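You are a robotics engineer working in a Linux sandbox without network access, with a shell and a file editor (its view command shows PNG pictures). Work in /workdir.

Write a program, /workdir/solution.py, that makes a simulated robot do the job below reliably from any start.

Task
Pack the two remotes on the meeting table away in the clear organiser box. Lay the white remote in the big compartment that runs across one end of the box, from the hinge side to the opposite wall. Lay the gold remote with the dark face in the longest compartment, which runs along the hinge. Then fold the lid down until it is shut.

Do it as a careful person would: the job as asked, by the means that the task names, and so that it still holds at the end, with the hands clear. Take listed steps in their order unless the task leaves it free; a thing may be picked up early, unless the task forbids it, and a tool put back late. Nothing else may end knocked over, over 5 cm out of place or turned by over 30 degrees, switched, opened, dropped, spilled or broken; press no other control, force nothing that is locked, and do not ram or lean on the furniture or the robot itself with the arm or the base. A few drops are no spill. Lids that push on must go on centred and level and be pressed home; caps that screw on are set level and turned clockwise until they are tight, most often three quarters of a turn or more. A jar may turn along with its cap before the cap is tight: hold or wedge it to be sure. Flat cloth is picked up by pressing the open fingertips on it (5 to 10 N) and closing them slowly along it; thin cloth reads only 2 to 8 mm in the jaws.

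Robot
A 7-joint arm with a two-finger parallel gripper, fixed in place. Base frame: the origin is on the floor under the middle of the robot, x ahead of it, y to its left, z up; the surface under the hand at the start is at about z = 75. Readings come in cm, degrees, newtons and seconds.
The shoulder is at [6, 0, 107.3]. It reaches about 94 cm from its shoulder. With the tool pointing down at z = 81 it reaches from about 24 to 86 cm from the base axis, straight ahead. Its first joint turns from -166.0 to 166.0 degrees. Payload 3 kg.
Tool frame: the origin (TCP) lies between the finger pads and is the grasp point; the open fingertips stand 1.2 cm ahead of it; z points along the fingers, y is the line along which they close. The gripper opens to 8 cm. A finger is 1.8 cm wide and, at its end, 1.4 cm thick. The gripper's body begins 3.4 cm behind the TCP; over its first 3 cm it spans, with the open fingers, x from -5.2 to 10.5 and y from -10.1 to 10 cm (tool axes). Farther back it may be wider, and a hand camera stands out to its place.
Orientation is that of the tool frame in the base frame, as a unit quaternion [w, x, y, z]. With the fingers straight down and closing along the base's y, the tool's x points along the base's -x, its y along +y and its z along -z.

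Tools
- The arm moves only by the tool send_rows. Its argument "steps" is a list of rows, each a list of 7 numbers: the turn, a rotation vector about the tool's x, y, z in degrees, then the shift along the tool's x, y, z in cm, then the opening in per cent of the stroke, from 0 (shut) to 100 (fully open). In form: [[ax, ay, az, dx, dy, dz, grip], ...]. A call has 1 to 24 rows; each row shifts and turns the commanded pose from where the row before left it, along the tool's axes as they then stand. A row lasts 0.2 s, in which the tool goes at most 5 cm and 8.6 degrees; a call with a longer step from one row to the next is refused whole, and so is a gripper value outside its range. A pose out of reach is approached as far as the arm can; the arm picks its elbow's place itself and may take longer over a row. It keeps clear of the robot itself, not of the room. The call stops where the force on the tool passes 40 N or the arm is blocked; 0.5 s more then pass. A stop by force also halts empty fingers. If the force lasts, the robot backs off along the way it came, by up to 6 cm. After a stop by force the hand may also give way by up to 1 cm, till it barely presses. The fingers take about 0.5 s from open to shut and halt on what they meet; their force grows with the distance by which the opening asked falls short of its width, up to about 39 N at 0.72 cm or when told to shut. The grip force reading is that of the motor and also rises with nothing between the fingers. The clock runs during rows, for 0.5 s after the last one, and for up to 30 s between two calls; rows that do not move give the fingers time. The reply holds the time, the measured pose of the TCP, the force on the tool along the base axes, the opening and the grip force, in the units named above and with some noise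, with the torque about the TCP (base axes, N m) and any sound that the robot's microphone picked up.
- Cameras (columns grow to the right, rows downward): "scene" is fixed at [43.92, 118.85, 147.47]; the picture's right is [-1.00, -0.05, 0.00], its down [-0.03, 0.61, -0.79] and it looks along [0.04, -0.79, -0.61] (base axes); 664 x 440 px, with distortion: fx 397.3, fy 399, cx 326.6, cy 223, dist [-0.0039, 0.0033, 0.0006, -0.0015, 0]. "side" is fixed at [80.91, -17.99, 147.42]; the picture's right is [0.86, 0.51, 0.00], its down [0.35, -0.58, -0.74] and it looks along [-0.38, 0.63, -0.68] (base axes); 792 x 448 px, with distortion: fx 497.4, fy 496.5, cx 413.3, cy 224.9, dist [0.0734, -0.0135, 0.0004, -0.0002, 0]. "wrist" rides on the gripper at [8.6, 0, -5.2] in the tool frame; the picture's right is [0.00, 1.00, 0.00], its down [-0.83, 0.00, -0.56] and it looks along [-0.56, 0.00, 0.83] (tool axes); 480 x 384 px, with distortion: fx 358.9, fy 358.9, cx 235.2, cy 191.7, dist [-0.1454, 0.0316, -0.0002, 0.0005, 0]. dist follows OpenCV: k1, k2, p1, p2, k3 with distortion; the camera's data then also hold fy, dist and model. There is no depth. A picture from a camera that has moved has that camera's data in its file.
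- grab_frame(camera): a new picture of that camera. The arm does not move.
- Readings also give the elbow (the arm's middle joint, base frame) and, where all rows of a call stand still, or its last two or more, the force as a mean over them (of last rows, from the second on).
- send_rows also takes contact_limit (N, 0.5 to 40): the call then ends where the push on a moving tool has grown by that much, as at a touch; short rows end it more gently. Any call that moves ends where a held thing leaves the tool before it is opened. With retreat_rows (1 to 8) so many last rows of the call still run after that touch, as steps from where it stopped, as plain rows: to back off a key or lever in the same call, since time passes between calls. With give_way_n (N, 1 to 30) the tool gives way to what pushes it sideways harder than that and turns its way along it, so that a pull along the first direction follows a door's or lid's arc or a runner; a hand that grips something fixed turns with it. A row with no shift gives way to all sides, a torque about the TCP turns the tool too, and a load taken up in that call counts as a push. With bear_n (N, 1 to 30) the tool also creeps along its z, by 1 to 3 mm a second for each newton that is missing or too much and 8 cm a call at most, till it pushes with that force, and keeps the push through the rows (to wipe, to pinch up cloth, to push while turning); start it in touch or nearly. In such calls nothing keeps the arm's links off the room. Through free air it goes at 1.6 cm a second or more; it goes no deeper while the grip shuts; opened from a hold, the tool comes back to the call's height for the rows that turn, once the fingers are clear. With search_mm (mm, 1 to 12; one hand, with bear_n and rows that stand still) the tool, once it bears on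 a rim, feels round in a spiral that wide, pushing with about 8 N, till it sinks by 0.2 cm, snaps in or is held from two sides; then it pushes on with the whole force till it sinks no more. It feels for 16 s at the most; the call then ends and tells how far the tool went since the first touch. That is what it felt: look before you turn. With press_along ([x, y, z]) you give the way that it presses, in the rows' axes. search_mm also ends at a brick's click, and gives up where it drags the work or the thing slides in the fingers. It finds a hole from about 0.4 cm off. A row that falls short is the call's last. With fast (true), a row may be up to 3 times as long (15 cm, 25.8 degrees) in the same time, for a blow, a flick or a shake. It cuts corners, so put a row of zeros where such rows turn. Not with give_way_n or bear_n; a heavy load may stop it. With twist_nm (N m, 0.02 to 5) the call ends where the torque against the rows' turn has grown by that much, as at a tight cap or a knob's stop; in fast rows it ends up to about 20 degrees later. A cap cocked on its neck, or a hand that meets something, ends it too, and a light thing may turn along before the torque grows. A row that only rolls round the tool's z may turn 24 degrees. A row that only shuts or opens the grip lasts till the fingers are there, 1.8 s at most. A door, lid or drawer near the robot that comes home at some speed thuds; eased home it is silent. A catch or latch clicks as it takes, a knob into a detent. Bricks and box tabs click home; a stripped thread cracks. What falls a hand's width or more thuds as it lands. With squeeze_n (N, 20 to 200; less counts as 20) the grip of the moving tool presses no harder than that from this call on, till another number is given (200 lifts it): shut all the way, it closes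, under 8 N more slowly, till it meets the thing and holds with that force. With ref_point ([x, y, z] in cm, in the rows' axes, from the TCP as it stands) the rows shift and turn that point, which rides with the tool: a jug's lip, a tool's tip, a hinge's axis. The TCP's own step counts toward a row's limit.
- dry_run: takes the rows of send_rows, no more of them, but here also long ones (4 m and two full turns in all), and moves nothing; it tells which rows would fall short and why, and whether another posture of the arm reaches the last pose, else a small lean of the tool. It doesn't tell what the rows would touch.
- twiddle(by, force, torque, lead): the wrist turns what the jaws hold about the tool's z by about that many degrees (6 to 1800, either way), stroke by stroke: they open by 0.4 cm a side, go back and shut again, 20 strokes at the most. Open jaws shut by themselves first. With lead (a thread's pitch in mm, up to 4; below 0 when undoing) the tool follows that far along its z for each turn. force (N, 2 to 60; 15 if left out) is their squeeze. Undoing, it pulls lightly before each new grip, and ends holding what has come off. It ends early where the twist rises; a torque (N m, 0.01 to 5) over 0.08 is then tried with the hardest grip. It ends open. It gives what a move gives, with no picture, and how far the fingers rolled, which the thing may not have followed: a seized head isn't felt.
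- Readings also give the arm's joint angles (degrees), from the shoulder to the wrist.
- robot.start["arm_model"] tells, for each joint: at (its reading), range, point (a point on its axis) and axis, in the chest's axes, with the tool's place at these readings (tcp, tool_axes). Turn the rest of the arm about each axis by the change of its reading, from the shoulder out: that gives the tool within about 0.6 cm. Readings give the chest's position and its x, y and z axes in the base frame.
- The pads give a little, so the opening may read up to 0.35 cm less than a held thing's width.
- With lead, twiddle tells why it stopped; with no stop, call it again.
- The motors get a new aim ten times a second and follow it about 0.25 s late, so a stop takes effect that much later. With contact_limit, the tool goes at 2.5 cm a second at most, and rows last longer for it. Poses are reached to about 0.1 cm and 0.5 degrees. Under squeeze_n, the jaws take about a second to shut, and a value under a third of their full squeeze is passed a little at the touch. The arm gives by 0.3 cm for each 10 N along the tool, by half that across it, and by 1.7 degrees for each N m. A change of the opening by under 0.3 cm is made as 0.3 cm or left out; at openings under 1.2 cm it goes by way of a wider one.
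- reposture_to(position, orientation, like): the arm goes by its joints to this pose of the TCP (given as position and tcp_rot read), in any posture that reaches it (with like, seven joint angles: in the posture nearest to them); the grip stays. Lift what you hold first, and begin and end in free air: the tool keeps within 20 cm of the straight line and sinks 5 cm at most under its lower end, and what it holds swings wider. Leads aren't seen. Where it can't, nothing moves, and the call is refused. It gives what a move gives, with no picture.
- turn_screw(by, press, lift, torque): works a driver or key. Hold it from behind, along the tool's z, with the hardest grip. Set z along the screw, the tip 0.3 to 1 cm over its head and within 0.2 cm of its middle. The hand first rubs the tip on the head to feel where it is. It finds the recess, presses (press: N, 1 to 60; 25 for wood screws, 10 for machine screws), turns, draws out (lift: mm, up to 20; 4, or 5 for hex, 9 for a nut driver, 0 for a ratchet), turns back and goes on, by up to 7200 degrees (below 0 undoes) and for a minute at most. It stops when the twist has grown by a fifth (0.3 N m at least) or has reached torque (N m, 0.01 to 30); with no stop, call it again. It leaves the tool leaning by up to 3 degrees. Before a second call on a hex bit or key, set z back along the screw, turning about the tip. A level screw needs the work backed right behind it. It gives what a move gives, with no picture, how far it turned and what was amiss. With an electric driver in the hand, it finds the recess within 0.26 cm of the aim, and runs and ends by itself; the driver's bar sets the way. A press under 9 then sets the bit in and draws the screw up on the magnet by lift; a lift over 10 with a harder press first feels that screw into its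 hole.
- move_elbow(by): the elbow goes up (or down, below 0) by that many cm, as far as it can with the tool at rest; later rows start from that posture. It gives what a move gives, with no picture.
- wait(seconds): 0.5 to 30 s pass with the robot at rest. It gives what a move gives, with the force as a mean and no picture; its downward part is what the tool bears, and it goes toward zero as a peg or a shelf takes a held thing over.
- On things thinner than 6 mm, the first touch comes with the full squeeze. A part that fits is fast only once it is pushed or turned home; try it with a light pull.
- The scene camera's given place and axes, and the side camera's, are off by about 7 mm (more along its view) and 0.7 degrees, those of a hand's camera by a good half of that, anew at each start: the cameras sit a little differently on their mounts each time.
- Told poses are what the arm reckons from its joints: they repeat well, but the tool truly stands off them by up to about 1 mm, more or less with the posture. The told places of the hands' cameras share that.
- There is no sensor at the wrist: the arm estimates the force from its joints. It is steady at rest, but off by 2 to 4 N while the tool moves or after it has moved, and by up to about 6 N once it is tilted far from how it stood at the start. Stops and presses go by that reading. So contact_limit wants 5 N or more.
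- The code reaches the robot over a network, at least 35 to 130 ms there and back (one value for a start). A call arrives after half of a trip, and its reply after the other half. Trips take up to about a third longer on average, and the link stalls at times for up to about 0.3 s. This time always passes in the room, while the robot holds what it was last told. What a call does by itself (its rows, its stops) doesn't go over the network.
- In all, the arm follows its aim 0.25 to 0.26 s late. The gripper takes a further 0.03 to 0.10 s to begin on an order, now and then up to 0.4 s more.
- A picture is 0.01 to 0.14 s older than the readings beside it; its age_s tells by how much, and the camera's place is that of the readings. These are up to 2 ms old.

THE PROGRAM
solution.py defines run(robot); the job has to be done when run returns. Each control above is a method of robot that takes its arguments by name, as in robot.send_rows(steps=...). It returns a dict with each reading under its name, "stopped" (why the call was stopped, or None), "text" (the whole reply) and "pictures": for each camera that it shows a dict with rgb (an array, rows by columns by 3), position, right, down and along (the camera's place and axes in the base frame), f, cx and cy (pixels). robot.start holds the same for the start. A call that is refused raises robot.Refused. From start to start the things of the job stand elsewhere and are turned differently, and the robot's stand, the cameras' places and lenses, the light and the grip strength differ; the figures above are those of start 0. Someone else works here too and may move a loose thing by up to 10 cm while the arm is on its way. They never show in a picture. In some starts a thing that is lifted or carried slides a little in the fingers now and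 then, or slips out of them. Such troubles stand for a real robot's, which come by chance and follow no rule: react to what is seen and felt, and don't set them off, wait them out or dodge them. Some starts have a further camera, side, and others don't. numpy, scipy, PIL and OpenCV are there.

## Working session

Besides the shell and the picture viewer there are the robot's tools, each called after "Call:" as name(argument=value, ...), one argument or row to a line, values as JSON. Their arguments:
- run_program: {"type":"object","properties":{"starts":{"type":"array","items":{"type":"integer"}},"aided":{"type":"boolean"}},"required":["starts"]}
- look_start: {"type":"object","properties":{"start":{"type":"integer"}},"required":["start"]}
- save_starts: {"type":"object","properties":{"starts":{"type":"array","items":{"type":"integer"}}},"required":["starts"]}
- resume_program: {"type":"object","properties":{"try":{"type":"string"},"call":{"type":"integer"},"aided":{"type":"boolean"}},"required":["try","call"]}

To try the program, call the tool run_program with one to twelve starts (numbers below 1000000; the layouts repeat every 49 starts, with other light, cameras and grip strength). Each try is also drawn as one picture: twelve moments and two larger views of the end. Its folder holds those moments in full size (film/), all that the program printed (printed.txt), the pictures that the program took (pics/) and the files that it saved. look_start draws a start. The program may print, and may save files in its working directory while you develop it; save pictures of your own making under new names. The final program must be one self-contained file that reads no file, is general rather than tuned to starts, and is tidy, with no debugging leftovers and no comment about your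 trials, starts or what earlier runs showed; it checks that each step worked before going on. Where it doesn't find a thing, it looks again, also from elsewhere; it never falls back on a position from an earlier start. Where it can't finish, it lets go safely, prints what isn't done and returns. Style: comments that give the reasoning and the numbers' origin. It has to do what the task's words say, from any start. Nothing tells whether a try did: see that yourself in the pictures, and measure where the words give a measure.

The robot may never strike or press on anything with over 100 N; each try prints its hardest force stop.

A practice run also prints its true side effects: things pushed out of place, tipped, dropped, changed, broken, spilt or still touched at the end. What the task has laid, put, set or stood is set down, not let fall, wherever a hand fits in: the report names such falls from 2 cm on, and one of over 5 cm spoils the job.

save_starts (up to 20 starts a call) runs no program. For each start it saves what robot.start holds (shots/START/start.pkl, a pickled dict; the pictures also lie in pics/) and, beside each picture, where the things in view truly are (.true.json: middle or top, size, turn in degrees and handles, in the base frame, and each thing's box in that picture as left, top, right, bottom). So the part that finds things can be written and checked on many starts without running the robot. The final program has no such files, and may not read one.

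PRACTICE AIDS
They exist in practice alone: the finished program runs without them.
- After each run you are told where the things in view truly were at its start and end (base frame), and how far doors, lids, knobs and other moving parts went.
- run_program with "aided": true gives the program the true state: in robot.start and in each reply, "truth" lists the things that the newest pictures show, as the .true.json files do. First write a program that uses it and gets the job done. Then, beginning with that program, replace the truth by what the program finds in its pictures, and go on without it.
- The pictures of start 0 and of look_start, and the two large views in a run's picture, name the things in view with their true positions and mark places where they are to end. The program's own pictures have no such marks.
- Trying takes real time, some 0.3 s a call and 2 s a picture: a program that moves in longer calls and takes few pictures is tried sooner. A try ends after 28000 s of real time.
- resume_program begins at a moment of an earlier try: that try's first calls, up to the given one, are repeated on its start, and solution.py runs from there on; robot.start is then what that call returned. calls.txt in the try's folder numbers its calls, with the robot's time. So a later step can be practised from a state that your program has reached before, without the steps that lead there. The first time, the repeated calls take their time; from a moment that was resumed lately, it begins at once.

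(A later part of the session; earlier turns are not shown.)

```bash
cd /workdir/dev; ls; wc src/*; cat src/00_head* src/10_shots* src/20_box*
```

```text
base.py
boxes.pkl
build.sh
data.py
e1.py
e2.py
e3.py
e4.py
e5.py
e6.py
e7.py
e8.py
e9.py
ed.py
fix.pkl
g1.npy
kin.py
lay.py
lg.sh
m1.png
m2.png
m3.png
mont.py
opt1.py
opt2.py
ov1.py
pk.py
say.txt
sm.py
src
t1.py
t10.py
t11.py
t12.py
t13.py
t14.py
t15.py
t16.py
t17.py
t18.py
t19.py
t2.py
t20.py
t21.py
t22.py
t23.py
t24.py
t25.py
t26.py
t27.py
t28.py
t29.py
t3.py
t30.py
t31.py
t32.py
t4.py
t5.py
t6.py
t7.py
t8.py
t9.py
tab.py
tail.py
util.py
vis.py
w0.npy
x1.py
x2.py
x3.py
x4.py
x5.py
x6.py
x7.py
   97   336  2736 src/00_head.py
  101   542  4222 src/10_shots.py
  105   686  4985 src/20_box.py
  141   943  6734 src/30_remotes.py
  174  1073  7533 src/40_room.py
  256  2154 14398 src/50_plan.py
  142   741  6684 src/60_arm.py
  516  2754 24923 src/70_job.py
 1532  9229 72215 total
"""Pack two remotes into the clear organiser box and fold its lid shut.

Lengths are in cm and angles in degrees.  The box frame has its origin on the
floor under the middle of the box, u from the front wall to the hinge, v along
the hinge towards the big compartment, and z as in the base frame.
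"""
import contextlib
import itertools
from collections import namedtuple

import cv2
import numpy as np
from scipy.ndimage import minimum_filter1d
from scipy.optimize import differential_evolution, least_squares
from scipy.spatial.transform import Rotation

UP = np.array([0.0, 0.0, 1.0])
TABLE = 75.0
SHOULDER = np.array([6.0, 0.0, 107.3])


class GiveUp(Exception):
    """The job cannot be carried on safely."""


class Mishap(Exception):
    """A step went wrong in a way that a new look and a new plan may mend."""


def unit(v):
    return np.asarray(v, float) / np.linalg.norm(v, axis=-1, keepdims=True)


def turn(vector):
    """Rotation matrix of a rotation vector."""
    return Rotation.from_rotvec(vector, degrees=True).as_matrix()


def tilted(yaw, pitch, roll):
    angles = np.stack(np.broadcast_arrays(yaw, pitch, roll), -1)
    return Rotation.from_euler("ZYX", angles, degrees=True).as_matrix()


def turn_between(a, b):
    """Rotation vector that takes the axes a to the axes b, in a's axes."""
    return Rotation.from_matrix(a.T @ b).as_rotvec(degrees=True)


def wrap(angle, span=360):
    return (angle + span / 2) % span - span / 2


def bearing(v):
    return np.degrees(np.arctan2(v[1], v[0]))


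class Pose(namedtuple("Pose", "p R")):
    """A frame, or a stack of frames: the origin p and the axes as the columns of R."""

    def __call__(self, points):
        origin = self.p[:, None] if self.p.ndim > 1 else self.p
        return origin + np.asarray(points, float) @ np.swapaxes(self.R, -1, -2)

    def __matmul__(self, other):
        return Pose(self.p + (self.R @ other.p[..., None])[..., 0], self.R @ other.R)

    def local(self, points):
        return (np.asarray(points, float) - self.p) @ self.R

    def inverse(self):
        return Pose(-self.p @ self.R, self.R.T)

    def moved(self, shift):
        return Pose(self.p + shift, self.R)

    def only(self, which):
        return Pose(self.p[which], self.R[which])

    def apart(self, other):
        """Distance and angle to another frame."""
        return np.linalg.norm(self.p - other.p), np.linalg.norm(turn_between(self.R, other.R))

    @property
    def yaw(self):
        return bearing(self.R[:, 0])


def stack(poses):
    return Pose(*map(np.array, zip(*poses)))


def level(x, y, z, yaw):
    return Pose(np.array([x, y, z], float), turn(yaw * UP))


def grid(*axes):
    return np.array(list(itertools.product(*axes)), float)
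# ---------------------------------------------------------------- pictures

class Shot:
    """A picture with the camera that took it."""

    def __init__(self, picture):
        self.picture = picture
        self.told = Pose(np.array(picture["position"], float),
                         np.c_[picture["right"], picture["down"], picture["along"]])
        self.eye = self.told
        # Logarithms of the colours, so that contrasts do not depend on the light.
        self.tone = np.log(np.asarray(picture["rgb"], np.float32) + 8)
        self.light = self.tone.mean(axis=2)
        self.blueness = self.tone[..., 2] - self.tone[..., 0]

    def correct(self, fix):
        """Shift (fix[:3]) and turn (fix[3:]) the camera on its mount."""
        self.eye = self.told @ Pose(np.asarray(fix[:3], float), turn(fix[3:]))
        return self

    def pixels(self, points):
        """Where points show in the picture; far outside it for those out of view."""
        pic, q = self.picture, self.eye.local(points)
        x, y = np.moveaxis(q[..., :2] / np.maximum(q[..., 2:], 1e-3), -1, 0)
        k1, k2, p1, p2, k3 = pic.get("dist", np.zeros(5))
        r2 = x * x + y * y
        gain = 1 + r2 * (k1 + r2 * (k2 + r2 * k3))
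        col = pic["f"] * (x * gain + 2 * p1 * x * y + p2 * (r2 + 2 * x * x))
        row = pic.get("fy", pic["f"]) * (y * gain + 2 * p2 * x * y + p1 * (r2 + 2 * y * y))
        at = np.stack([col + pic["cx"], row + pic["cy"]], -1)
        return np.where((r2 < 1.6)[..., None], at, -1e3)  # beyond, the lens model folds back

    def soft_light(self, place, size):
        """The light without details finer than size at that place, which sampling would garble."""
        sigma = size * self.picture["f"] / max(np.linalg.norm(place - self.eye.p), 5)
        return cv2.GaussianBlur(self.light, (0, 0), sigma)

    def sample(self, image, points):
        """Values of image at a 2-D array of points, NaN out of view."""
        return pick(image, self.pixels(points))


def pick(image, pixels):
    return cv2.remap(image, pixels.astype(np.float32), None, cv2.INTER_LINEAR,
                     borderValue=(np.nan,) * 4)


def sheet(xs, ys, z=0.0):
    """A level array of points."""
    return np.stack(np.meshgrid(xs, ys, [z], indexing="ij"), -1)[:, :, 0]


def smooth(image, sigma):
    """Gaussian blur that passes over NaN."""
    known = np.isfinite(image).astype(np.float32)
    total = cv2.GaussianBlur(np.nan_to_num(image), (0, 0), sigma)
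    return total / np.maximum(cv2.GaussianBlur(known, (0, 0), sigma), 1e-3)


def outside(points, half, corner):
    """Signed distance of points from a rounded rectangle about the origin."""
    x, y = (np.abs(points[..., i]) - half[i] + corner for i in (0, 1))
    return beyond(x, y) - corner


def beyond(x, y):
    """Signed distance from the corner x < 0, y < 0."""
    return np.sqrt(np.maximum(x, 0) ** 2 + np.maximum(y, 0) ** 2) + np.minimum(np.maximum(x, y), 0)


def scan(area, maps, stencil, size, yaws):
    """Best score, and the yaw that gives it, of a stencil at each point of area.

    stencil(points) gives a weight array for each map; size is its radius.
    """
    step = area[1, 0, 0] - area[0, 0, 0]
    span = np.arange(-int(size / step), int(size / step) + 1) * step
    maps = [np.nan_to_num(m).astype(np.float32) for m in maps]
    best, best_yaw = np.full(area.shape[:2], -np.inf), np.zeros(area.shape[:2])
    for yaw in yaws:
        weights = stencil(level(0, 0, 0, yaw).local(sheet(span, span)))
        score = sum(cv2.filter2D(m, -1, w.astype(np.float32), borderType=cv2.BORDER_CONSTANT)
                    for m, w in zip(maps, weights))
        best_yaw[score > best] = yaw
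        best = np.maximum(best, score)
    return best, best_yaw


def peaks(area, score, yaw, count, apart):
    """The best places of a scan, as (score, pose)."""
    found, score = [], score.copy()
    for _ in range(count):
        at = np.unravel_index(score.argmax(), score.shape)
        if np.isfinite(score[at]):
            found.append((float(score[at]), level(*area[at], yaw[at])))
        score[np.linalg.norm(area - area[at], axis=-1) < apart] = -np.inf
    return found


def share(mask):
    return mask / mask.sum()
# ---------------------------------------------------------------- the box

# The box's measures, taken from calibrated pictures of it.
RIM = 80.44
FLOOR = 75.2
BOX_MIDDLE, BOX_HALF = np.array([0.25, 0, 0]), (9.45, 16.85)
DIVIDERS = [((-0.23, -16.3), (-0.23, 6.2)), ((-8.7, 6.52), (9.1, 6.52)),
            ((-8.7, -8.29), (-0.5, -8.29)), ((-8.7, -0.37), (-0.5, -0.37))]
RINGS = list(itertools.product((-6.01, 6.53), (-13.38, 13.43)))  # moulded in the floor
RING_RADIUS, RING_TOP = 1.36, 75.34


def off_dividers(points):
    return np.min([outside(points[..., :2] - np.add(a, b) / 2, np.subtract(b, a) / 2, 0)
                   for a, b in DIVIDERS], axis=0)


def box_stencil(points):
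    """Bright thin lines along rim and dividers; greyer inside than the wood around."""
    rim = outside(points - BOX_MIDDLE, BOX_HALF, 2)
    lines = sum(share(np.exp(-(d / 0.3) ** 2)) - share(np.exp(-(d / 0.9) ** 2))
                for d in (rim, off_dividers(points)))
    return lines, share(rim < -1) - share((rim > 1) & (rim < 4) & (points[..., 0] < 6))


def spot_box(shot, near=None):
    """Likely poses of the box in one picture, to about 1 cm, as (score, pose)."""
    if near is None:
        xs, ys, yaws = np.arange(-15, 105, 0.3), np.arange(-95, 95, 0.3), np.arange(-135, 135, 2.5)
    else:
        xs, ys = near.p[:2, None] + np.arange(-33, 33, 0.3)
        yaws = near.yaw + np.arange(-40, 41, 2.0)
    area = sheet(xs, ys, RIM)
    blue, grey = shot.sample(shot.tone[..., 2].copy(), area), shot.sample(shot.blueness, area)
    lines = np.tanh((blue - smooth(blue, 2.5)) / 0.04)
    grey = np.tanh((grey - np.nanmedian(grey)) / 0.2) * 0.3
    score, yaw = scan(area, [lines, grey], box_stencil, 23, yaws)
    return [(s, Pose(p.p * [1, 1, 0], p.R)) for s, p in peaks(area, score, yaw, 3, 4)]


def box_marks():
    """Points on the box's thin bright lines, and each line's direction there."""
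    points, ways = [], []
    for a, b in DIVIDERS:
        line = np.linspace([*a, RIM], [*b, RIM], int(np.linalg.norm(np.subtract(a, b)) * 2))
        points += list(line)
        ways += [unit(line[1] - line[0])] * len(line)
    for middle, angle in itertools.product(RINGS, range(0, 360, 18)):
        spoke = level(*middle, RING_TOP, angle)
        points.append(spoke([RING_RADIUS, 0, 0]))
        ways.append(spoke.R[:, 1])
    return np.array(points), np.array(ways)


def profiles(shot, image, points, ways, offsets):
    """Cuts through image across lines: pixels, unit normals and values at offsets."""
    at = shot.pixels(points)
    along = shot.pixels(points + 0.05 * ways) - at
    along /= np.linalg.norm(along, axis=1, keepdims=True) + 1e-9
    normal = along[:, ::-1] * [1, -1]
    cut = at[:, None] + offsets[:, None] * normal[:, None]
    return at, normal, np.mean([pick(image, cut + k * along[:, None]) for k in (-1, 0, 1)], axis=0)


def ridges(shot, points, ways, reach):
    """The bright line within reach pixels of each point: found?, its pixel, its normal."""
    offsets = np.arange(-reach - 2.5, reach + 2.51, 0.25)
    at, normal, cut = profiles(shot, cv2.GaussianBlur(shot.tone[..., 2], (0, 0), 0.7), points, ways, offsets)
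    left, middle, right = cut[:, :-20], cut[:, 10:-10], cut[:, 20:]
    # A line is brighter than both its sides, which the edge of a lamp's reflection is not.
    height = np.nan_to_num(middle - np.maximum(left, right))
    best = np.where(height > 0.02, middle - (left + right) / 2, 0).argmax(axis=1)
    found = height[np.arange(len(at)), best] > 0.03
    return found, at + offsets[10 + best, None] * normal, normal


def fit_box(shots, box, fix, calibrate=False):
    """Fit the box's lines to hand-camera pictures: pose, camera fix, share of lines met.

    With calibrate, and pictures from several sides, the camera's seat on its mount
    (off by about 0.4 cm and 0.4 degrees) is fitted too.  The pictures can hardly tell a turn
    of the box from a swing of the camera round it, so the seat is drawn towards the told one.
    """
    points, ways = box_marks()

    def unpack(x):
        return level(x[0], x[1], 0, x[2]), x[3:] if calibrate else fix

    def misfit(x):
        pose, mount = unpack(x)
        return np.concatenate([((shot.correct(mount).pixels(pose(points)) - at) * normal).sum(axis=1)[found]
                               for shot, (found, at, normal) in zip(shots, seen)])

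    def cost(x):
        errors = misfit(x)  # levelled off, so that lines taken for others do not pull
        return np.r_[errors / np.hypot(1, errors / (reach / 3)), 4 * x[3:]]

    x = np.r_[box.p[:2], box.yaw, fix if calibrate else []]
    for reach in (12, 8, 5, 3, 2):
        box, mount = unpack(x)
        seen = [ridges(shot.correct(mount), box(points), ways @ box.R.T, reach) for shot in shots]
        if sum(found.sum() for found, _, _ in seen) < 20:
            return box, fix, 0.0
        x = least_squares(cost, x).x
    return (*unpack(x), (np.abs(misfit(x)) < 0.8).sum() / len(points) / len(shots))
```

```bash
cd /workdir/dev; cat src/30_remotes* src/40_room*
```

```text
# ---------------------------------------------------------------- the remotes

# A remote's frame lies in the middle of its face: x towards the display, z out of the face.
# face lists what is printed on it, measured in averaged close views, as
# (log brightness against the table, xs, ys, half length, half width, corner radius).
# keys is the stretch of x that carries keys, which no finger may press.
Remote = namedtuple("Remote", "name length width keys face")
THICK = 1.8
WHITE = Remote("white", 15.0, 4.9, (-4.4, 2.0), [
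    (0.6, [0], [0], 7.5, 2.45, 0.8),
    (0.3, [-6.5], [0], 0.33, 1.5, 0.1),
    (-0.2, [-5.33], [1.33], 0.32, 0.32, 0),
    (0.4, [-4.0, -2.9, -1.8], [-1.27, 0, 1.27], 0.4, 0.6, 0.35),
    (0.4, [-0.5], [-0.88, 0.88], 0.42, 0.85, 0.4),
    (0.4, [1.15], [-1.5, 1.5], 0.68, 0.55, 0.5),
    (0.35, [1.15], [0], 0.78, 0.78, 0.78),
    (0.3, [4.55], [0], 1.85, 1.48, 0)])
GOLD = Remote("gold", 13.7, 4.7, (-3.8, 1.3), [
    (0.4, [0], [0], 6.85, 2.33, 0.7),
    (-0.5, [0], [0], 6.35, 1.92, 0.4),
    (-0.1, [-5.28], [0], 0.2, 1.08, 0.1),
    (0.1, [-3.41], [-0.9, 0.9], 0.34, 0.67, 0.3),
    (0.1, [-2.26, -1.31, -0.35], [-1.16, 0, 1.16], 0.3, 0.45, 0.28),
    (0.1, [0.82], [-1.16, 0, 1.16], 0.43, 0.48, 0.4),
    (-0.3, [3.83], [0], 1.77, 1.56, 0)])
# Either remote as it shows when it lies face down: the sticker with its bar code and two lines
# of print, and the arrow on the battery cover.  The sticker then stands in for the keys.
PRINT = [(0.2, [3.75], [0], 0.45, 1.05, 0), (0.35, [2.7], [0], 0.15, 1.2, 0), (0.2, [1.8], [0], 0.2, 1.25, 0)]
BACKS = {
    "white": WHITE._replace(keys=(1.0, 4.6), face=[
        (0.55, [0], [0], 7.45, 2.4, 0.7), *PRINT, (0.35, [-4.0], [0], 0.18, 0.2, 0.1)]),
    "gold": GOLD._replace(keys=(1.0, 4.6), face=[
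        (0.35, [0], [0], 6.7, 2.1, 0.5), (0.5, [2.8], [0], 1.8, 1.55, 0), *PRINT])}
# The label on the lid is found in the same way as a remote's face.
LABEL = Remote("label", 10.7, 1.2, None, [
    (0.35, [0], [0], 5.35, 0.6, 0),
    (-0.2, [-0.05], [0], 1.9, 0.38, 0),
    (0.05, [-4.05], [0], 0.85, 0.22, 0)])
LABEL_SHUT = level(-8.0, 1.2, 81.6, 90)


def outline(remote, points):
    return outside(points, (remote.length / 2, remote.width / 2), 0.6)


def draw(remote, points, step):
    image = np.zeros(points.shape[:2], np.float32)
    for tone, xs, ys, *half, corner in remote.face:
        for middle in grid(xs, ys, [0]):
            cover = np.clip(0.5 - outside(points - middle, half, corner) / step, 0, 1)
            image += cover * (tone - image)
    return image


def relief(image, step, grain):
    """Details from grain to 0.6 cm, clipped so that glare counts no more than print."""
    detail = np.tanh((smooth(image, grain / step) - smooth(image, 0.6 / step)) / 0.12)
    return np.where(np.isfinite(image), detail, np.nan)


def spot_remote(shot, remote, area, count):
    """Likely poses of a remote lying flat in the level area, as (likeness, pose)."""
    step = area[1, 0, 0] - area[0, 0, 0]

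    def stencil(points):
        edge = outline(remote, points)
        look = relief(draw(remote, points, step), step, 0.15) * (edge < 0.6)
        return look / np.abs(look).sum(), share(edge < -0.5) - share((edge > 0.5) & (edge < 2))

    grey = shot.sample(shot.blueness, area)
    maps = [relief(shot.sample(shot.light, area), step, 0.15),
            np.tanh((grey - np.nanmedian(grey)) / 0.2) * 0.3]
    score, yaw = scan(area, maps, stencil, 10, range(0, 360, 5))
    fits = [fit_remote([shot], remote, end, FLAT, (0.3, 0.15))
            for _, pose in peaks(area, score, yaw, count, 3)
            for end in (pose, pose @ level(0, 0, 0, 180))]
    return sorted(fits, key=lambda fit: -fit[0])


# The ways a remote can be off, as shifts along and turns about its own x, y, z.
FLAT = [0, 1, 5]
GRIPPED = [0, 2, 4]
FREE = [0, 1, 2, 3, 4, 5]


def fit_remote(shots, remote, pose, free, grains=(0.3, 0.1), model=None):
    """Shift the face onto the pictures, coarse to fine: likeness (up to 1) and pose.

    The face is drawn, or else its keys are cut from model, a picture and the remote's pose
    in it; the shine on the bevels around them changes too much to be compared.
    """
    if model:
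        step = 0.06
        points = sheet(np.arange(remote.keys[0] - 0.3, remote.keys[1] + 0.3, step), np.arange(-1.8, 1.8, step))
        drawing = model[0].sample(model[0].soft_light(model[1].p, 0.04), model[1](points))
        mask = np.isfinite(drawing)
    else:
        step = 0.1
        points = sheet(np.arange(-9, 9, step), np.arange(-4, 4, step))
        drawing, mask = draw(remote, points, step), outline(remote, points) < 0.4

    def placed(x):
        change = np.zeros(6)
        change[free] = x - 10  # kept off zero, so that the derivatives' relative steps are even
        return pose @ Pose(change[:3], turn(change[3:] * 8))

    def misfit(x):
        face = placed(x)(points)
        seen = np.concatenate([relief(shot.sample(light, face), step, grain)[mask]
                               for shot, light in zip(shots, lights)])
        known = np.isfinite(seen)
        a, b = np.nan_to_num(seen), look * known
        return a / (np.linalg.norm(a) + 1e-6) - b / (np.linalg.norm(b) + 1e-6), known.mean()

    x, lights = np.full(len(free), 10.0), [shot.soft_light(pose.p, 0.04) for shot in shots]
    for grain in grains:
        look = np.tile(relief(drawing, step, grain)[mask], len(shots))
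        x = least_squares(lambda x: misfit(x)[0], x, diff_step=0.003, max_nfev=12, ftol=1e-3,
                          bounds=(5, 15)).x
    error, shown = misfit(x)
    return (1 - error @ error / 2) * min(1, shown / 0.5), placed(x)


class Wood:
    """A map of where some picture shows bare table around the box."""

    def __init__(self, shots, box):
        self.box, span = box, np.arange(-60, 60, 0.5)
        area, bare = box(sheet(span, span, TABLE)), np.zeros((len(span),) * 2, bool)
        for shot in shots:
            tone = shot.sample(cv2.GaussianBlur(shot.tone, (0, 0), 1), area)
            if np.isfinite(tone[80:, 60:200]).any():
                tone -= np.nanmedian(tone[80:, 60:200], axis=(0, 1))  # mostly wood, by the box and behind it
                light = tone.mean(axis=2, keepdims=True)  # shadows change this, but not the hue
                bare |= (np.abs(tone - light).max(axis=2) < 0.08) & (np.abs(light[..., 0]) < 0.5)
        self.bare = cv2.erode(bare.astype(np.uint8), np.ones((5, 5), np.uint8)) > 0

    def doubt(self, points):
        """The share of points that are not known to have 1 cm of bare table around them."""
        u, v = np.clip(self.box.local(points)[..., :2] * 2 + 120, 0, 239).astype(int).reshape(-1, 2).T
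        return 1 - self.bare[u, v].mean()
# ---------------------------------------------------------------- clearances

HINGE = np.array([10.35, 0, 80.3])
LIP, LIP_V = 20.4, 3.6  # the lips beside the latch: how far from the hinge, and where along v
FACE = TABLE + THICK
STANDING = 86.0  # the hinge's friction holds the lid only from about 84 to 89 degrees
DOWN = np.diag([1.0, -1.0, -1.0])  # tool pointing down, the camera towards +x
# Middle and half sizes of each remote's compartment, and the direction of its length.
BAYS = {"white": (np.array([0.25, 11.58, 0]), (9.25, 5.0), 0),
        "gold": (np.array([4.68, -5.1, 0]), (4.8, 11.5), 90)}


def lid_frame(box, angle):
    """On the hinge, x from the lid's front edge to the hinge, z out of its top."""
    return box @ Pose(HINGE, turn([0, angle, 0]))


def loop(x0, x1, y0, y1, z, step):
    """Points round a level rectangle."""
    xs, ys = (np.linspace(a, b, int(np.ceil(abs(b - a) / step)) + 1) for a, b in ((x0, x1), (y0, y1)))
    return np.r_[grid(xs, [y0, y1], [z]), grid([x0, x1], ys[1:-1], [z]).reshape(-1, 3)]


def loft(*cuts):
    """Points all over a part of the hand, given by cuts across the tool's z as
    (x from, x to, half width, distance behind the TCP).  No wall of the box fits between them."""
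    cuts = np.array(cuts, float)
    between = [np.linspace(a, b, int(np.ceil(np.abs(b - a).max())) + 1)[1:] for a, b in zip(cuts, cuts[1:])]
    return np.concatenate([loop(x0, x1, -y, y, -back, 1.0) for x0, x1, y, back in np.vstack([cuts[:1], *between])])


# The gripper's housing, a box on it, and the camera with its bracket, measured in pictures and by touch.
HOUSING = np.r_[
    loft((-1.8, 1.8, 9.2, 3.4), (-1.3, 1.3, 10.05, 4.3), (-2.3, 2.3, 9.5, 4.6), (-2.2, 2.2, 10.1, 5.6),
         (-3.2, 3.2, 9.3, 6.6), (-2.9, 2.9, 10.1, 8.6), (-3.2, 3.2, 8.2, 10.6)),
    loft((-5.2, -3, 1.8, 4.5), (-5.2, -3, 1.8, 9.3)),
    loft((3, 6, 1.7, 5)),
    loft((6.3, 6.3, 1.7, 5), (7.3, 7.3, 1.7, 3.7), (9.7, 9.7, 1.7, 5), (11.2, 11.2, 1.7, 7.3), (9, 9, 1.7, 8.8))]


def finger_points(opening):
    """The fingers, 1.4 thick at the tips, widen outwards to 2.55 at their roots."""
    zs = np.arange(1.2, -3.4, -0.35)
    thick = np.interp(-zs, [-1.2, 0.3, 2.2], [1.4, 1.45, 2.55])
    edges = [grid([-0.9, 0.9], [opening / 2, opening / 2 + t], [z]) for z, t in zip(zs, thick)]
    finger = np.concatenate(edges + [loop(-0.9, 0.9, opening / 2, opening / 2 + 1.4, 1.2, 0.5)])
    return np.r_[finger, finger * [1, -1, 1]]


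def remote_points(remote):
    x, y = remote.length / 2, remote.width / 2
    return np.r_[loop(-x, x, -y, y, 0, 0.5), loop(-x, x, -y, y, -THICK, 0.5)]


def wrist(tool):
    """The wrist's middle, 20.7 behind the TCP and 8.8 aside towards the shoulder; and that way."""
    z = tool.R[..., 2]
    back = tool.p - 20.7 * z
    inward = SHOULDER - back
    inward = unit(inward - z * (inward * z).sum(axis=-1, keepdims=True))
    return back + 8.8 * inward, inward


def heading(tool):
    """The hand's roll on the wrist: 0 with the camera towards the robot."""
    inward, x = wrist(tool)[1], tool.R[..., 0]
    sine = (np.cross(x, inward) * tool.R[..., 2]).sum(axis=-1)
    return wrap(np.degrees(np.arctan2(sine, (x * inward).sum(axis=-1))) - 45) + 45


def aimed(p, z, roll):
    """The tool at p, pointing along z, with the given heading."""
    x = turn(-z * roll) @ wrist(Pose(p, np.c_[z, z, z]))[1]
    return Pose(p, np.c_[x, np.cross(z, x), z])


def stretch(tool):
    return np.linalg.norm(wrist(tool)[0] - SHOULDER, axis=-1)


def overreach(tool):
    """Above 0 where the arm can't take a pose.  By its joint ranges the wrist gets from
    20 to 71.9 from the shoulder, and the heading from -119 to 209."""
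    span = stretch(tool)
    return np.max([span - 71.4, 21 - span, (np.abs(heading(tool) - 45) - 155) / 5], axis=0)


def within_reach(tool):
    """The same pose, shifted level towards or away from the shoulder as far as needed."""
    outward = unit((tool.p - SHOULDER) * [1, 1, 0])
    for _ in range(5):
        tool = tool.moved(outward * (np.clip(stretch(tool), 23, 71) - stretch(tool)))
    return tool


def arm_points(tool):
    """Middles of balls of radius 5.5 that cover wrist and forearm, with the elbow up."""
    joint = wrist(tool)[0]
    way = unit(SHOULDER - joint)
    span = np.clip(np.linalg.norm(SHOULDER - joint, axis=-1, keepdims=True), 20, 72)
    cosine = (span ** 2 + 39.3 ** 2 - 32.7 ** 2) / (2 * span * 39.3)  # forearm and upper arm
    forearm = way * cosine + unit(UP - way * way[:, 2:]) * np.sqrt(np.maximum(1 - cosine ** 2, 0))
    hand = tool([[0, 0, -14], [0, -4, -14], [0, 0, -18], [0, 0, -22]])
    return np.concatenate([hand, joint[:, None] + forearm[:, None] * np.c_[[0, 5, 10, 16, 22]]], axis=1)


def prism(side, z, low, high):
    """Distance from a body that spans low to high in z and whose outline is side away."""
    return beyond(side, np.maximum(z - high, low - z))


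class Room:
    """What is known to stand on the table."""

    lid_top = 1.45

    def __init__(self, box, lid):
        self.box, self.lid = box, lid
        self.remotes = {}

    def with_lid(self, lid):
        room = Room(self.box, lid)
        room.remotes = self.remotes
        return room

    def box_gap(self, points):
        q = self.box.local(points)
        side = np.minimum(np.abs(outside(q - BOX_MIDDLE, BOX_HALF, 2)) - 0.25, off_dividers(q) - 0.08)
        return prism(side, q[..., 2], 0, RIM + 0.05)

    def lid_gap(self, points):
        """The lid is a tray; a hand touches its inside 0.9 behind the plane of its edge."""
        q = lid_frame(self.box, self.lid).local(points)
        side = outside(q - [-10.1, 0, 0], (9.75, 17.2), 2)
        latch = outside(q - [-20.4, 0, 0], (0.8, 2.2), 0)
        return np.min([prism(side, q[..., 2], 0.9, self.lid_top), prism(latch, q[..., 2], -2.2, 1),
                       prism(np.abs(side + 0.15) - 0.15, q[..., 2], 0, 1.45)], axis=0)

    def remote_gap(self, points, but=None):
        gap = np.full(points.shape[:-1], np.inf)
        for remote in (WHITE, GOLD):
            if remote.name in self.remotes and not (but and but.name == remote.name):
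                q = self.remotes[remote.name].local(points)
                gap = np.minimum(gap, prism(outline(remote, q), q[..., 2], -THICK, 0))
        return gap

    def gap(self, points, but=None):
        lid_gap = self.lid_gap(points) - 0.2  # a touch would topple the lid
        return np.min([self.box_gap(points), lid_gap, self.remote_gap(points, but)], axis=0)

    def clearance(self, tools, opening, remote=None, held=None):
        """Least gap of hand, arm and a held remote for each of a stack of tool poses."""
        hand = tools(np.r_[HOUSING, finger_points(opening)])
        gaps = [self.gap(hand, remote), hand[:, :len(HOUSING), 2] - TABLE,
                self.gap(arm_points(tools), remote) - 5.7]
        if held is not None:
            load = tools(held(remote_points(remote)))
            gaps += [self.gap(load, remote), load[..., 2] - TABLE + 0.5]
        return np.concatenate(gaps, axis=1).min(axis=1)


class Bay(Room):
    """The room made solid around one compartment and behind the lid, so that a search
    for a pose in it always feels which way is out."""

    lid_top = 40

    def __init__(self, room, remote):
        super().__init__(room.box, room.lid)
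        self.middle, self.half, _ = BAYS[remote.name]

    def box_gap(self, points):
        q = self.box.local(points)
        return beyond(-outside(q - self.middle, self.half, 0.5), q[..., 2] - RIM - 0.05)
```

```bash
cd /workdir/dev; cat src/50_plan* src/60_arm*
```

```text
# ---------------------------------------------------------------- plans

SAFE = 0.3  # least gap: the box is known to about 0.15, the tool to 0.1
RELEASE = 0.5  # how much wider than a remote the fingers open inside the box
HIGH = 107.0  # a TCP height that passes over the standing lid, whose latch is at 102
ALOFT = 115.0  # high enough for a move by the joints, which may sag 5 cm
LIFT = 6.5  # takes a remote from the table to 1 above the box's rim
ROOMY = 1.2  # a gap that allows for cut corners in quick moves
FORK_GAP = 5.2  # keeps the upper finger 0.5 over the shut lid while the lower one is under its lip

Grip = namedtuple("Grip", "tool opening along bite blind lean")
# How the hand takes the lid: the greatest lean, the lip's v, and the camera's side.  The more
# the finger leans the less the lip slides off it, but beyond 55 the housing meets the table.
Hold = namedtuple("Hold", "lean v side")
HOLDS = [Hold(*hold) for hold in itertools.product((54, 48, 42), (LIP_V, -LIP_V), (-1, 1))]


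def blend(a, b, t):
    """A pose between two others; the hand rolls the way that its last joint allows."""
    roll = heading(a) + t * (heading(b) - heading(a))
    return aimed(a.p + t * (b.p - a.p), unit(a.R[:, 2] + t * (b.R[:, 2] - a.R[:, 2])), roll)


def fill(poses, step, swing):
    """The way through poses in steps of at most that length and about that turn."""
    way = []
    for a, b in zip(poses, poses[1:]):
        least = max(a.apart(b)[0] / step, abs(heading(b) - heading(a)) / swing, 1)
        for count in np.ceil(least * 1.3 ** np.arange(18)).astype(int):
            part = [blend(a, b, (i + 1) / count) for i in range(count)]
            if max(last.apart(pose)[1] for last, pose in zip([a] + part, part)) < 1.2 * swing:
                break
        way += part
    return way


def plan_escape(room, tool, opening, remote=None, held=None):
    """A pose with room around it, reached by a short straight move that comes no nearer to anything."""
    now = room.clearance(stack([tool]), opening, remote, held)[0]
    if now >= ROOMY:
        return tool

    def cost(end):
        steps = Pose(np.linspace(tool.p, end.p, 13)[1:], np.tile(tool.R, (12, 1, 1)))
        gaps = room.clearance(steps, opening, remote, held)
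        return 10 * max(now - gaps.min(), 0) - min(gaps[-1], ROOMY) + 0.03 * tool.apart(end)[0]

    shifts = grid([-6, -3, -0.6, 0, 3], [-3, 0, 3], [0, 1, 3, 7]) @ room.box.R.T
    return min((within_reach(tool.moved(shift)) for shift in shifts), key=cost)


def plan_route(room, start, end, *hand):
    """The lowest clear way between two poses: straight, by a point before the box, or over it."""
    def at_least(tool, z):
        return within_reach(tool.moved(UP * (z - tool.p[2]))) if tool.p[2] < z - 0.1 else tool

    first, last = plan_escape(room, start, *hand), plan_escape(room, end, *hand)
    least = min(1.0, room.clearance(stack([first, last]), *hand).min() - 0.1)
    for z in (0, max(first.p[2], last.p[2]), 90, 96, HIGH, HIGH + 6):
        a, b = at_least(first, z), at_least(last, z)
        middle = blend(a, b, 0.5)
        vias = [room.box([u, v, middle.p[2]]) for u, v in ((-10, 12), (-6, -4), (-18, 0), (-8, 27), (-20, 22))]
        vias.sort(key=lambda p: np.linalg.norm(p - middle.p))
        for via in [[]] + [[aimed(p, middle.R[:, 2], heading(middle))] for p in vias]:
            steps = stack(fill([first, a, *via, b, last], 0.7, 4))
            if (overreach(steps).max() < max(overreach(start), 0) + 0.3
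                    and room.clearance(steps, *hand).min() >= least):
                way = [start, first, a, *via, b, last, end]
                return [pose for before, pose in zip(way, way[1:]) if pose is not before]
    return None


def plan_grips(room, remote, pose, sure=False):
    """Clear grips across a remote's width that are in reach, the best first.

    A grip near an end leaves the other end free to go into the box first.  Pitching the
    tool gains reach; a slight roll or a shallow bite lifts the hand over the box's rim.
    With sure, only plain deep grips count, and only with room to spare.
    """
    end = remote.length / 2 - 1.25  # the pads just fit between here and the rounded corners
    choices = ([-1, 1], [0, -10, 10, -20, 20], [0], [1.6]) if sure else (
        [-1, -0.75, -0.5, 0, 0.5, 0.75, 1], [0, -10, 10, -20, 20, -28, 28, -35, 35],
        [0, -3, 3, -6, 6, -9, 9], [1.6, 1.35, 1.15, 0.9, 0.7])
    along, pitch, roll, depth, flip = grid(*choices, [0, 180]).T
    R = tilted(0, pitch, roll) @ tilted(flip, 0, 0) @ DOWN
    tips = (grid([-0.9, 0.9], [-remote.width / 2, remote.width / 2], [1.2]) @ np.swapaxes(R, 1, 2))[..., 2]
    p = np.c_[along * end - 0.6 * R[:, 0, 2], 0 * along, -depth - tips.min(axis=1)]
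    bite = depth - remote.width * np.abs(R[:, 2, 1])  # of the higher finger
    tools = pose @ Pose(p, R)
    blind = R[:, 0, 0] * along > 0  # the camera looks at the short end and misses a slide
    cost = (3 * (1.6 - bite) + 1 - np.abs(along) + 0.02 * np.abs(pitch) + 0.03 * np.abs(roll) + 1.5 * blind
            + 0.2 * np.maximum(overreach(tools) + 3, 0) + 0.002 * np.abs(heading(tools) - 45))
    usable = (overreach(tools) < -1.5) & ~blind if sure else (overreach(tools) < 0) & (bite > 0.45)
    usable = np.flatnonzero(usable & (stretch(tools.moved(LIFT * UP)) > 22.5))  # it must lift straight up
    housing = Pose(p, R).only(usable)(HOUSING)
    usable = usable[beyond(outline(remote, housing), housing[..., 2]).min(axis=1, initial=9) > 0.5]
    found = []
    for play, risk in ((2.0, 0), (1.1, 0.3), (RELEASE + 0.1, 1.0))[:1 if sure else 3]:
        if usable.size:
            clear = room.clearance(tools.only(usable), remote.width + play, remote) >= (1.0 if sure else 0.25)
            found += [(cost[i] + risk, Grip(tools.only(i), remote.width + play, along[i], bite[i], blind[i],
                                            pitch[i] * np.sign(along[i]))) for i in usable[clear]]
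            usable = usable[~clear]
    return [grip for _, grip in sorted(found, key=lambda entry: entry[0])]


def plan_presses(room, remote, pose):
    """Tool poses with the shut fingertips on a remote's display or logo, clear of its keys,
    and for each a cost: flat tips hold the remote best against turning."""
    end, yaw, pitch, roll = grid([-1, 1], range(0, 360, 15), range(-40, 41, 10), range(-30, 31, 10)).T
    R = tilted(yaw, pitch, roll) @ DOWN
    hand = np.r_[finger_points(0), HOUSING] @ np.swapaxes(R, 1, 2)
    low = hand[..., 2:].min(axis=1, keepdims=True)
    touching = hand[..., 2:] < low + 0.05
    p = np.outer(end, [remote.length / 2 - 1.3, 0, 0]) - (hand * touching).sum(axis=1) / touching.sum(axis=1)
    hand += p[:, None]
    first, last = remote.keys
    keys = outside(hand - [(first + last) / 2, 0, 0], ((last - first) / 2, remote.width / 2), 0)
    tools = pose @ Pose(p, R)
    usable = np.flatnonzero((beyond(keys, hand[..., 2] - 0.1).min(axis=1) > 0.5) & (overreach(tools) < 0))
    usable = usable[room.clearance(tools.only(usable), 0, remote) > SAFE]
    return tools.only(usable), (0.03 * np.abs(pitch) + 0.06 * np.abs(roll))[usable]


def plan_slide(room, remote, pose, wood):
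    """A press and a short straight drag over bare table that bring a remote to where it
    has a sure grip."""
    presses, cost = plan_presses(room, remote, pose)
    body = pose(remote_points(remote))
    least = min(room.gap(body, remote).min() - 0.1, 1.0)
    options = []
    for shift in grid(range(-26, 27, 2), range(-26, 27, 2), [0]):
        length = np.linalg.norm(shift)
        swept = body + np.linspace(0, 1, int(length / 1.5) + 2)[:, None, None] * shift
        if 0 < length < 27 and room.gap(swept, remote).min() > least:
            new = swept[outline(remote, pose.local(swept)) > 2]
            options.append((length + (150 * wood.doubt(new) if new.size else 0), length, shift))
    for _, length, shift in sorted(options, key=lambda option: option[0]):
        if not plan_grips(room, remote, pose.moved(shift), sure=True):
            continue
        # Pulled by its leading end a remote follows; pushed, it may swing round.
        rank = cost - unit((presses.p - pose.p) * [1, 1, 0]) @ shift / length
        usable = np.argsort(rank)
        for part in np.linspace(1, 0, int(length / 2) + 2):
            tools = presses.only(usable).moved(part * shift)
            if usable.size:
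                usable = usable[(overreach(tools) < 0) & (room.clearance(tools, 0, remote) > SAFE)]
        for i in usable[:4]:
            yield presses.only(i), shift


def plan_staging(room, remote, ending, wood):
    """The tool poses ending, given in the frame of the remote as they leave it, so placed that it
    lies on bare table near its compartment and has a sure grip while the lid stands."""
    u, v, yaw = grid(range(-24, 13, 3), range(-24, 43, 3), range(0, 360, 30)).T
    places = room.box @ Pose(np.c_[u, v, 0 * u + FACE], tilted(yaw, 0, 0))
    trail = 1 + 0.5 * (len(ending) > 1)  # one that is turned over trails along the table
    bodies = places(remote_points(remote) * [trail, 1, 1])
    apart = np.minimum(room.gap(bodies, remote), outside(room.box.local(bodies) - BOX_MIDDLE, BOX_HALF, 2))
    reach = np.max([overreach(places @ tool) for tool in ending], axis=0)
    cost = np.linalg.norm(np.c_[u, v] - BAYS[remote.name][0][:2], axis=1)
    for i in sorted(np.flatnonzero((reach < -2) & (apart.min(axis=1) > 2)),
                    key=lambda i: cost[i] + 150 * wood.doubt(bodies[i])):
        tools = [places.only(i) @ tool for tool in ending]
        if (room.clearance(stack(tools), remote.width + 2, remote).min() > SAFE
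                and plan_grips(room.with_lid(STANDING), remote, places.only(i), sure=True)):
            yield tools


def plan_flip(remote, held):
    """Tool poses that turn a remote end over end, in the frame of the remote as they leave it.

    It hangs just past upright, its free end on the table.  The hand sinks and draws away a third
    faster than it tips, so that it trails, cannot jam, and turns between the pads until it lies.
    The hand straightens meanwhile, to keep the camera off the table.
    """
    down_it = held.R[:, 0] * np.sign(held.R[0, 0])
    length = held.p @ down_it + remote.length / 2
    tip = np.radians(np.linspace(6, 84, 14))
    height = np.maximum(length * np.cos(tip), 1.7)  # the fingertips reach 1.35 under the TCP
    lean = np.minimum(96 - np.degrees(np.arcsin(down_it[2])), np.interp(height, [1.7, 10.5], [10, 76]))
    x = length * (1 - 1.3 * (1 - np.sin(tip))) - remote.length / 2
    return [Pose(np.array([x, 0, z - THICK]), tilted(0, lean, 0) @ DOWN) for x, z, lean in zip(x, height, lean)]


def settled(held):
    """A remote's pose in the tool's frame once the pads have squared and centred it."""
    x, y = unit(held.R[:, 0] * [1, 0, 1]), np.array([0, np.sign(held.R[1, 1]), 0])
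    return Pose(held.p * [1, 0, 1], np.c_[x, y, np.cross(x, y)])


def fall(pose):
    """How far a remote's middle sinks from this pose until it lies on the box's floor."""
    return pose.p[..., 2] - (pose.R[..., 2, 2] + 1) * THICK / 2 - FLOOR


def plan_layings(room, remote, held):
    """Tool poses that lay a held remote into its compartment, the lowest first.

    The fingers' roots barely fit between the walls, and the hand is too wide to stand
    upright beside the lid.  So the remote goes in aslant, its free end on the floor.
    """
    bay, body = Bay(room, remote), remote_points(remote)
    direction = BAYS[remote.name][2]
    slack = bay.half - np.roll([remote.length / 2 + 1.2, remote.width / 2], direction // 90)

    def judge(x, way):
        u, v, yaw, slope, roll = x
        R = tilted(direction + way + yaw, slope, roll)
        z = FLOOR + 0.1 - (body @ np.swapaxes(R, 1, 2))[..., 2].min(axis=1)
        laid = room.box @ Pose(bay.middle + np.c_[u, v, z], R)
        tools = laid @ held.inverse()
        gap = np.minimum(bay.clearance(tools, remote.width + RELEASE), bay.gap(laid(body)).min(axis=1) - 0.3)
        return fall(laid), np.maximum(SAFE - gap, overreach(tools) + 0.5), tools

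    def cost(x, way):
        height, lack, _ = judge(x, way)
        return height + 0.02 * np.abs(x[2]) + 0.02 * np.abs(x[4]) + 20 * np.maximum(lack, 0)

    found = []
    for way in (0, 180):
        x = differential_evolution(cost, [(-s, s) for s in slack] + [(-12, 12), (-36, 36), (-38, 38)], (way,),
                                   maxiter=80, tol=0.005, seed=0, polish=False, vectorized=True,
                                   updating="deferred").x
        height, lack, tools = judge(x[:, None], way)
        if lack[0] < 0.03 and height[0] < 4.3:
            found.append((height[0], Pose(tools.p[0], tools.R[0])))
    return sorted(found, key=lambda laying: laying[0])


def fork(box, angle, hold, deep, back=0.0):
    """The tool with the lid's front edge between its open fingers and a lip on the lower one.

    The lip is a ledge 0.5 wide on the lid's wall.  With deep 0 the fingertip just reaches that
    wall; more goes further in along the fingers.  back takes the lower finger off the lip.
    """
    R = box.R @ tilted(0, -min(hold.lean, 96 - angle), 0) @ tilted(90 * hold.side, 0, 0) @ DOWN
    lip = lid_frame(box, angle)([-LIP, hold.v, 0.15])
    return Pose(lip + R @ [0, (FORK_GAP / 2 - back) * hold.side, deep - 0.62], R)


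def plan_swing(box, hold, down):
    """The way from above the standing lid to before the shut one, or the reverse.

    The lid clings to the pad and the box slides very easily, so the finger keeps to the lip's
    circle.  Going down it starts deep, for the upper finger to tip the lid by its top face.
    Going up it keeps off the lid's wall, which would tip the box, and allows for the 0.4 by
    which the empty box creeps; it leaves along the fingers, so as not to drag the lid.
    """
    angles = np.r_[-3, 0, 2, 5, np.linspace(8, STANDING + (-1.5 if down else 0.7), 14)]
    depths = np.interp(angles, *(([2, 8, 50, 73], [0.05, 0.6, 0.6, 1.6]) if down else ([45, 72], [0, -0.18])))
    arc = [fork(box, angle, hold, deep) for angle, deep in zip(angles, depths)]
    way = [arc[0].moved(box.R @ [-3, 0, 1.5]), arc[0].moved(box.R @ [-1.5, 0, 0]), *arc]
    if down:
        return [fork(box, STANDING, hold, deep, back=1.8) for deep in (-5, depths[-1])] + way[::-1]
    return way + [fork(box, angles[-1], hold, deep) for deep in (-1.5, -5)]
# ---------------------------------------------------------------- the arm

def plain_posture(tool):
    """Rough joint angles for a tool that points down: the elbow up, the forearm not rolled."""
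    return np.array([bearing(tool.p - SHOULDER), 0, 0, 110, 0, 70, -heading(tool)])


class Joints:
    """A model of the arm, to foresee how its joints will run."""

    def __init__(self, start):
        model = {name: np.array(value, float) for name, value in start["arm_model"].items()}
        chest = Pose(np.array(start["chest position"], float), np.transpose(start["chest axes"]))
        self.at, self.range = model["at"], model["range"]
        self.points, self.axes = chest(model["point"]), unit(model["axis"]) @ chest.R.T
        self.tool = chest @ Pose(model["tcp"], model["tool_axes"].T)

    def towards(self, postures, goal):
        """A step of each posture towards a tool pose by the least change, as the arm takes it."""
        link, points, axes = level(0, 0, 0, 0), [], []
        for point, axis, change in zip(self.points, self.axes, (postures - self.at).T):
            R = turn(np.outer(change, axis))
            link = link @ Pose(point - R @ point, R)
            points.append(link([point])[:, 0])
            axes.append(link.R @ axis)
        tool = link @ self.tool
        motion = np.concatenate([np.cross(axes, tool.p - points) / 100, axes], axis=2).swapaxes(0, 1)
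        miss = np.c_[(goal.p - tool.p) / 100, Rotation.from_matrix(goal.R @ tool.R.swapaxes(1, 2)).as_rotvec()]
        change = np.degrees(miss[:, None] @ np.linalg.pinv(motion))[:, 0]
        return postures + change / np.maximum(np.abs(change).max(axis=1, keepdims=True) / 15, 1)

    def margins(self, postures, way):
        """The fewest degrees to spare in any joint as the arm follows a way from each posture.
        Racing joints, as by a straight wrist, count against it."""
        margins = np.full(len(postures), np.inf)
        for pose in fill(way, 1.5, 3):
            last, postures = postures, self.towards(self.towards(postures, pose), pose)
            spare = np.minimum(postures - self.range[:, 0], self.range[:, 1] - postures).min(axis=1)
            margins = np.minimum(margins, spare - np.abs(postures - last).max(axis=1))
        return margins

    def best_start(self, way):
        """The greatest margin along a way, and the posture to start it in."""
        postures = plain_posture(way[0]) + np.outer(range(-80, 81, 8), [-0.8, 0, 1, 0, 0, 0, 0])
        for _ in range(20):
            postures = self.towards(postures, way[0])
        margins = minimum_filter1d(self.margins(postures, way), 3)  # the arm only comes near a posture
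        return margins.max(), postures[margins.argmax()]


class Arm:
    """Moves through poses given in the base frame."""

    def __init__(self, robot):
        self.robot = robot
        self.reading = robot.start
        self.joints = Joints(robot.start)
        self.order = 100.0  # the opening last asked for, in per cent
        self.from_camera = Shot(robot.start["pictures"]["wrist"]).told.inverse() @ self.tool

    @property
    def tool(self):
        w, x, y, z = self.reading["tcp_rot"]
        return Pose(np.array(self.reading["position"], float), Rotation.from_quat([x, y, z, w]).as_matrix())

    @property
    def opening(self):
        return self.reading["grip_width"]

    @property
    def twisted(self):
        """Whether the upper arm or the forearm has rolled far from the plain posture."""
        angles = self.reading["joint angles"]
        return abs(angles[2]) > 35 or abs(angles[4]) > 90

    def rows(self, way):
        return [[*map(float, np.r_[turn_between(a.R, b.R), a.local(b.p)]), self.order]
                for a, b in zip([self.tool] + way, way)]

    def can(self, poses):
        """Whether the arm itself reaches all along the way through poses."""
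        for step in (8, 12, 20, 40, 400):
            way = fill([self.tool] + poses, step, min(step * 4, 100))
            if len(way) <= 24:
                break
        try:
            return "would fall short" not in self.robot.dry_run(steps=self.rows(way[:24]))["text"]
        except self.robot.Refused:
            return False

    def margin(self, poses):
        return self.joints.margins(np.array([self.reading["joint angles"]], float), [self.tool] + poses)[0]

    def send(self, rows, **options):
        """False if the rows ended at a touch that contact_limit was waiting for."""
        self.reading = self.robot.send_rows(steps=rows, **options)
        why = self.reading["stopped"]
        if why and "as much as was asked" not in why:
            raise Mishap(why)
        return not why

    def move(self, poses, step=3.0, exact=True, **options):
        """Go through poses in rows of step cm."""
        way = fill([self.tool] + poses, step, 6.0)
        for first in range(0, len(way), 22):
            part = way[first:first + 22]
            if not self.send(self.rows(fill([self.tool, part[0]], 4, 7)[:3] + part[1:]), **options):
                return
            miss, twist = self.tool.apart(part[-1])
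            if exact and (miss > 1 or twist > 4):
                raise Mishap("the arm fell short of its way")

    def feel(self, pose, step=0.5):
        """Go slowly to a pose but stop at a touch; the distance left.

        The limit lies above the 4 N by which the force reading is off in motion.
        """
        self.move([pose], step, exact=False, contact_limit=7)
        return self.tool.apart(pose)[0]

    def drag(self, shift):
        """Shift level while bearing down with 8 N, which the reading's error cannot undo."""
        count = int(np.ceil(np.linalg.norm(shift) / 0.6))
        rows = [[0, 0, 0, 0, 0, 0, self.order]] * 4 + self.rows([self.tool.moved(shift / count)]) * count
        for first in range(0, len(rows), 24):
            self.send(rows[first:first + 24], bear_n=8, press_along=list(map(float, -self.tool.R[2])))

    def reposture(self, tool, like):
        x, y, z, w = map(float, Rotation.from_matrix(tool.R).as_quat())
        self.reading = self.robot.reposture_to(position=list(map(float, tool.p)), orientation=[w, x, y, z],
                                               like=list(map(float, like)))

    def open(self, width, rows=1):
        self.order = float(np.clip(width / 8 * 100, 0, 100))
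        self.send([[0, 0, 0, 0, 0, 0, self.order]] * rows)

    def shot(self, camera):
        return Shot(self.robot.grab_frame(camera=camera)["pictures"][camera])

    def tool_at(self, shot):
        """The tool's pose in a hand-camera picture; it may have crept since the last reading."""
        return shot.told @ self.from_camera
```

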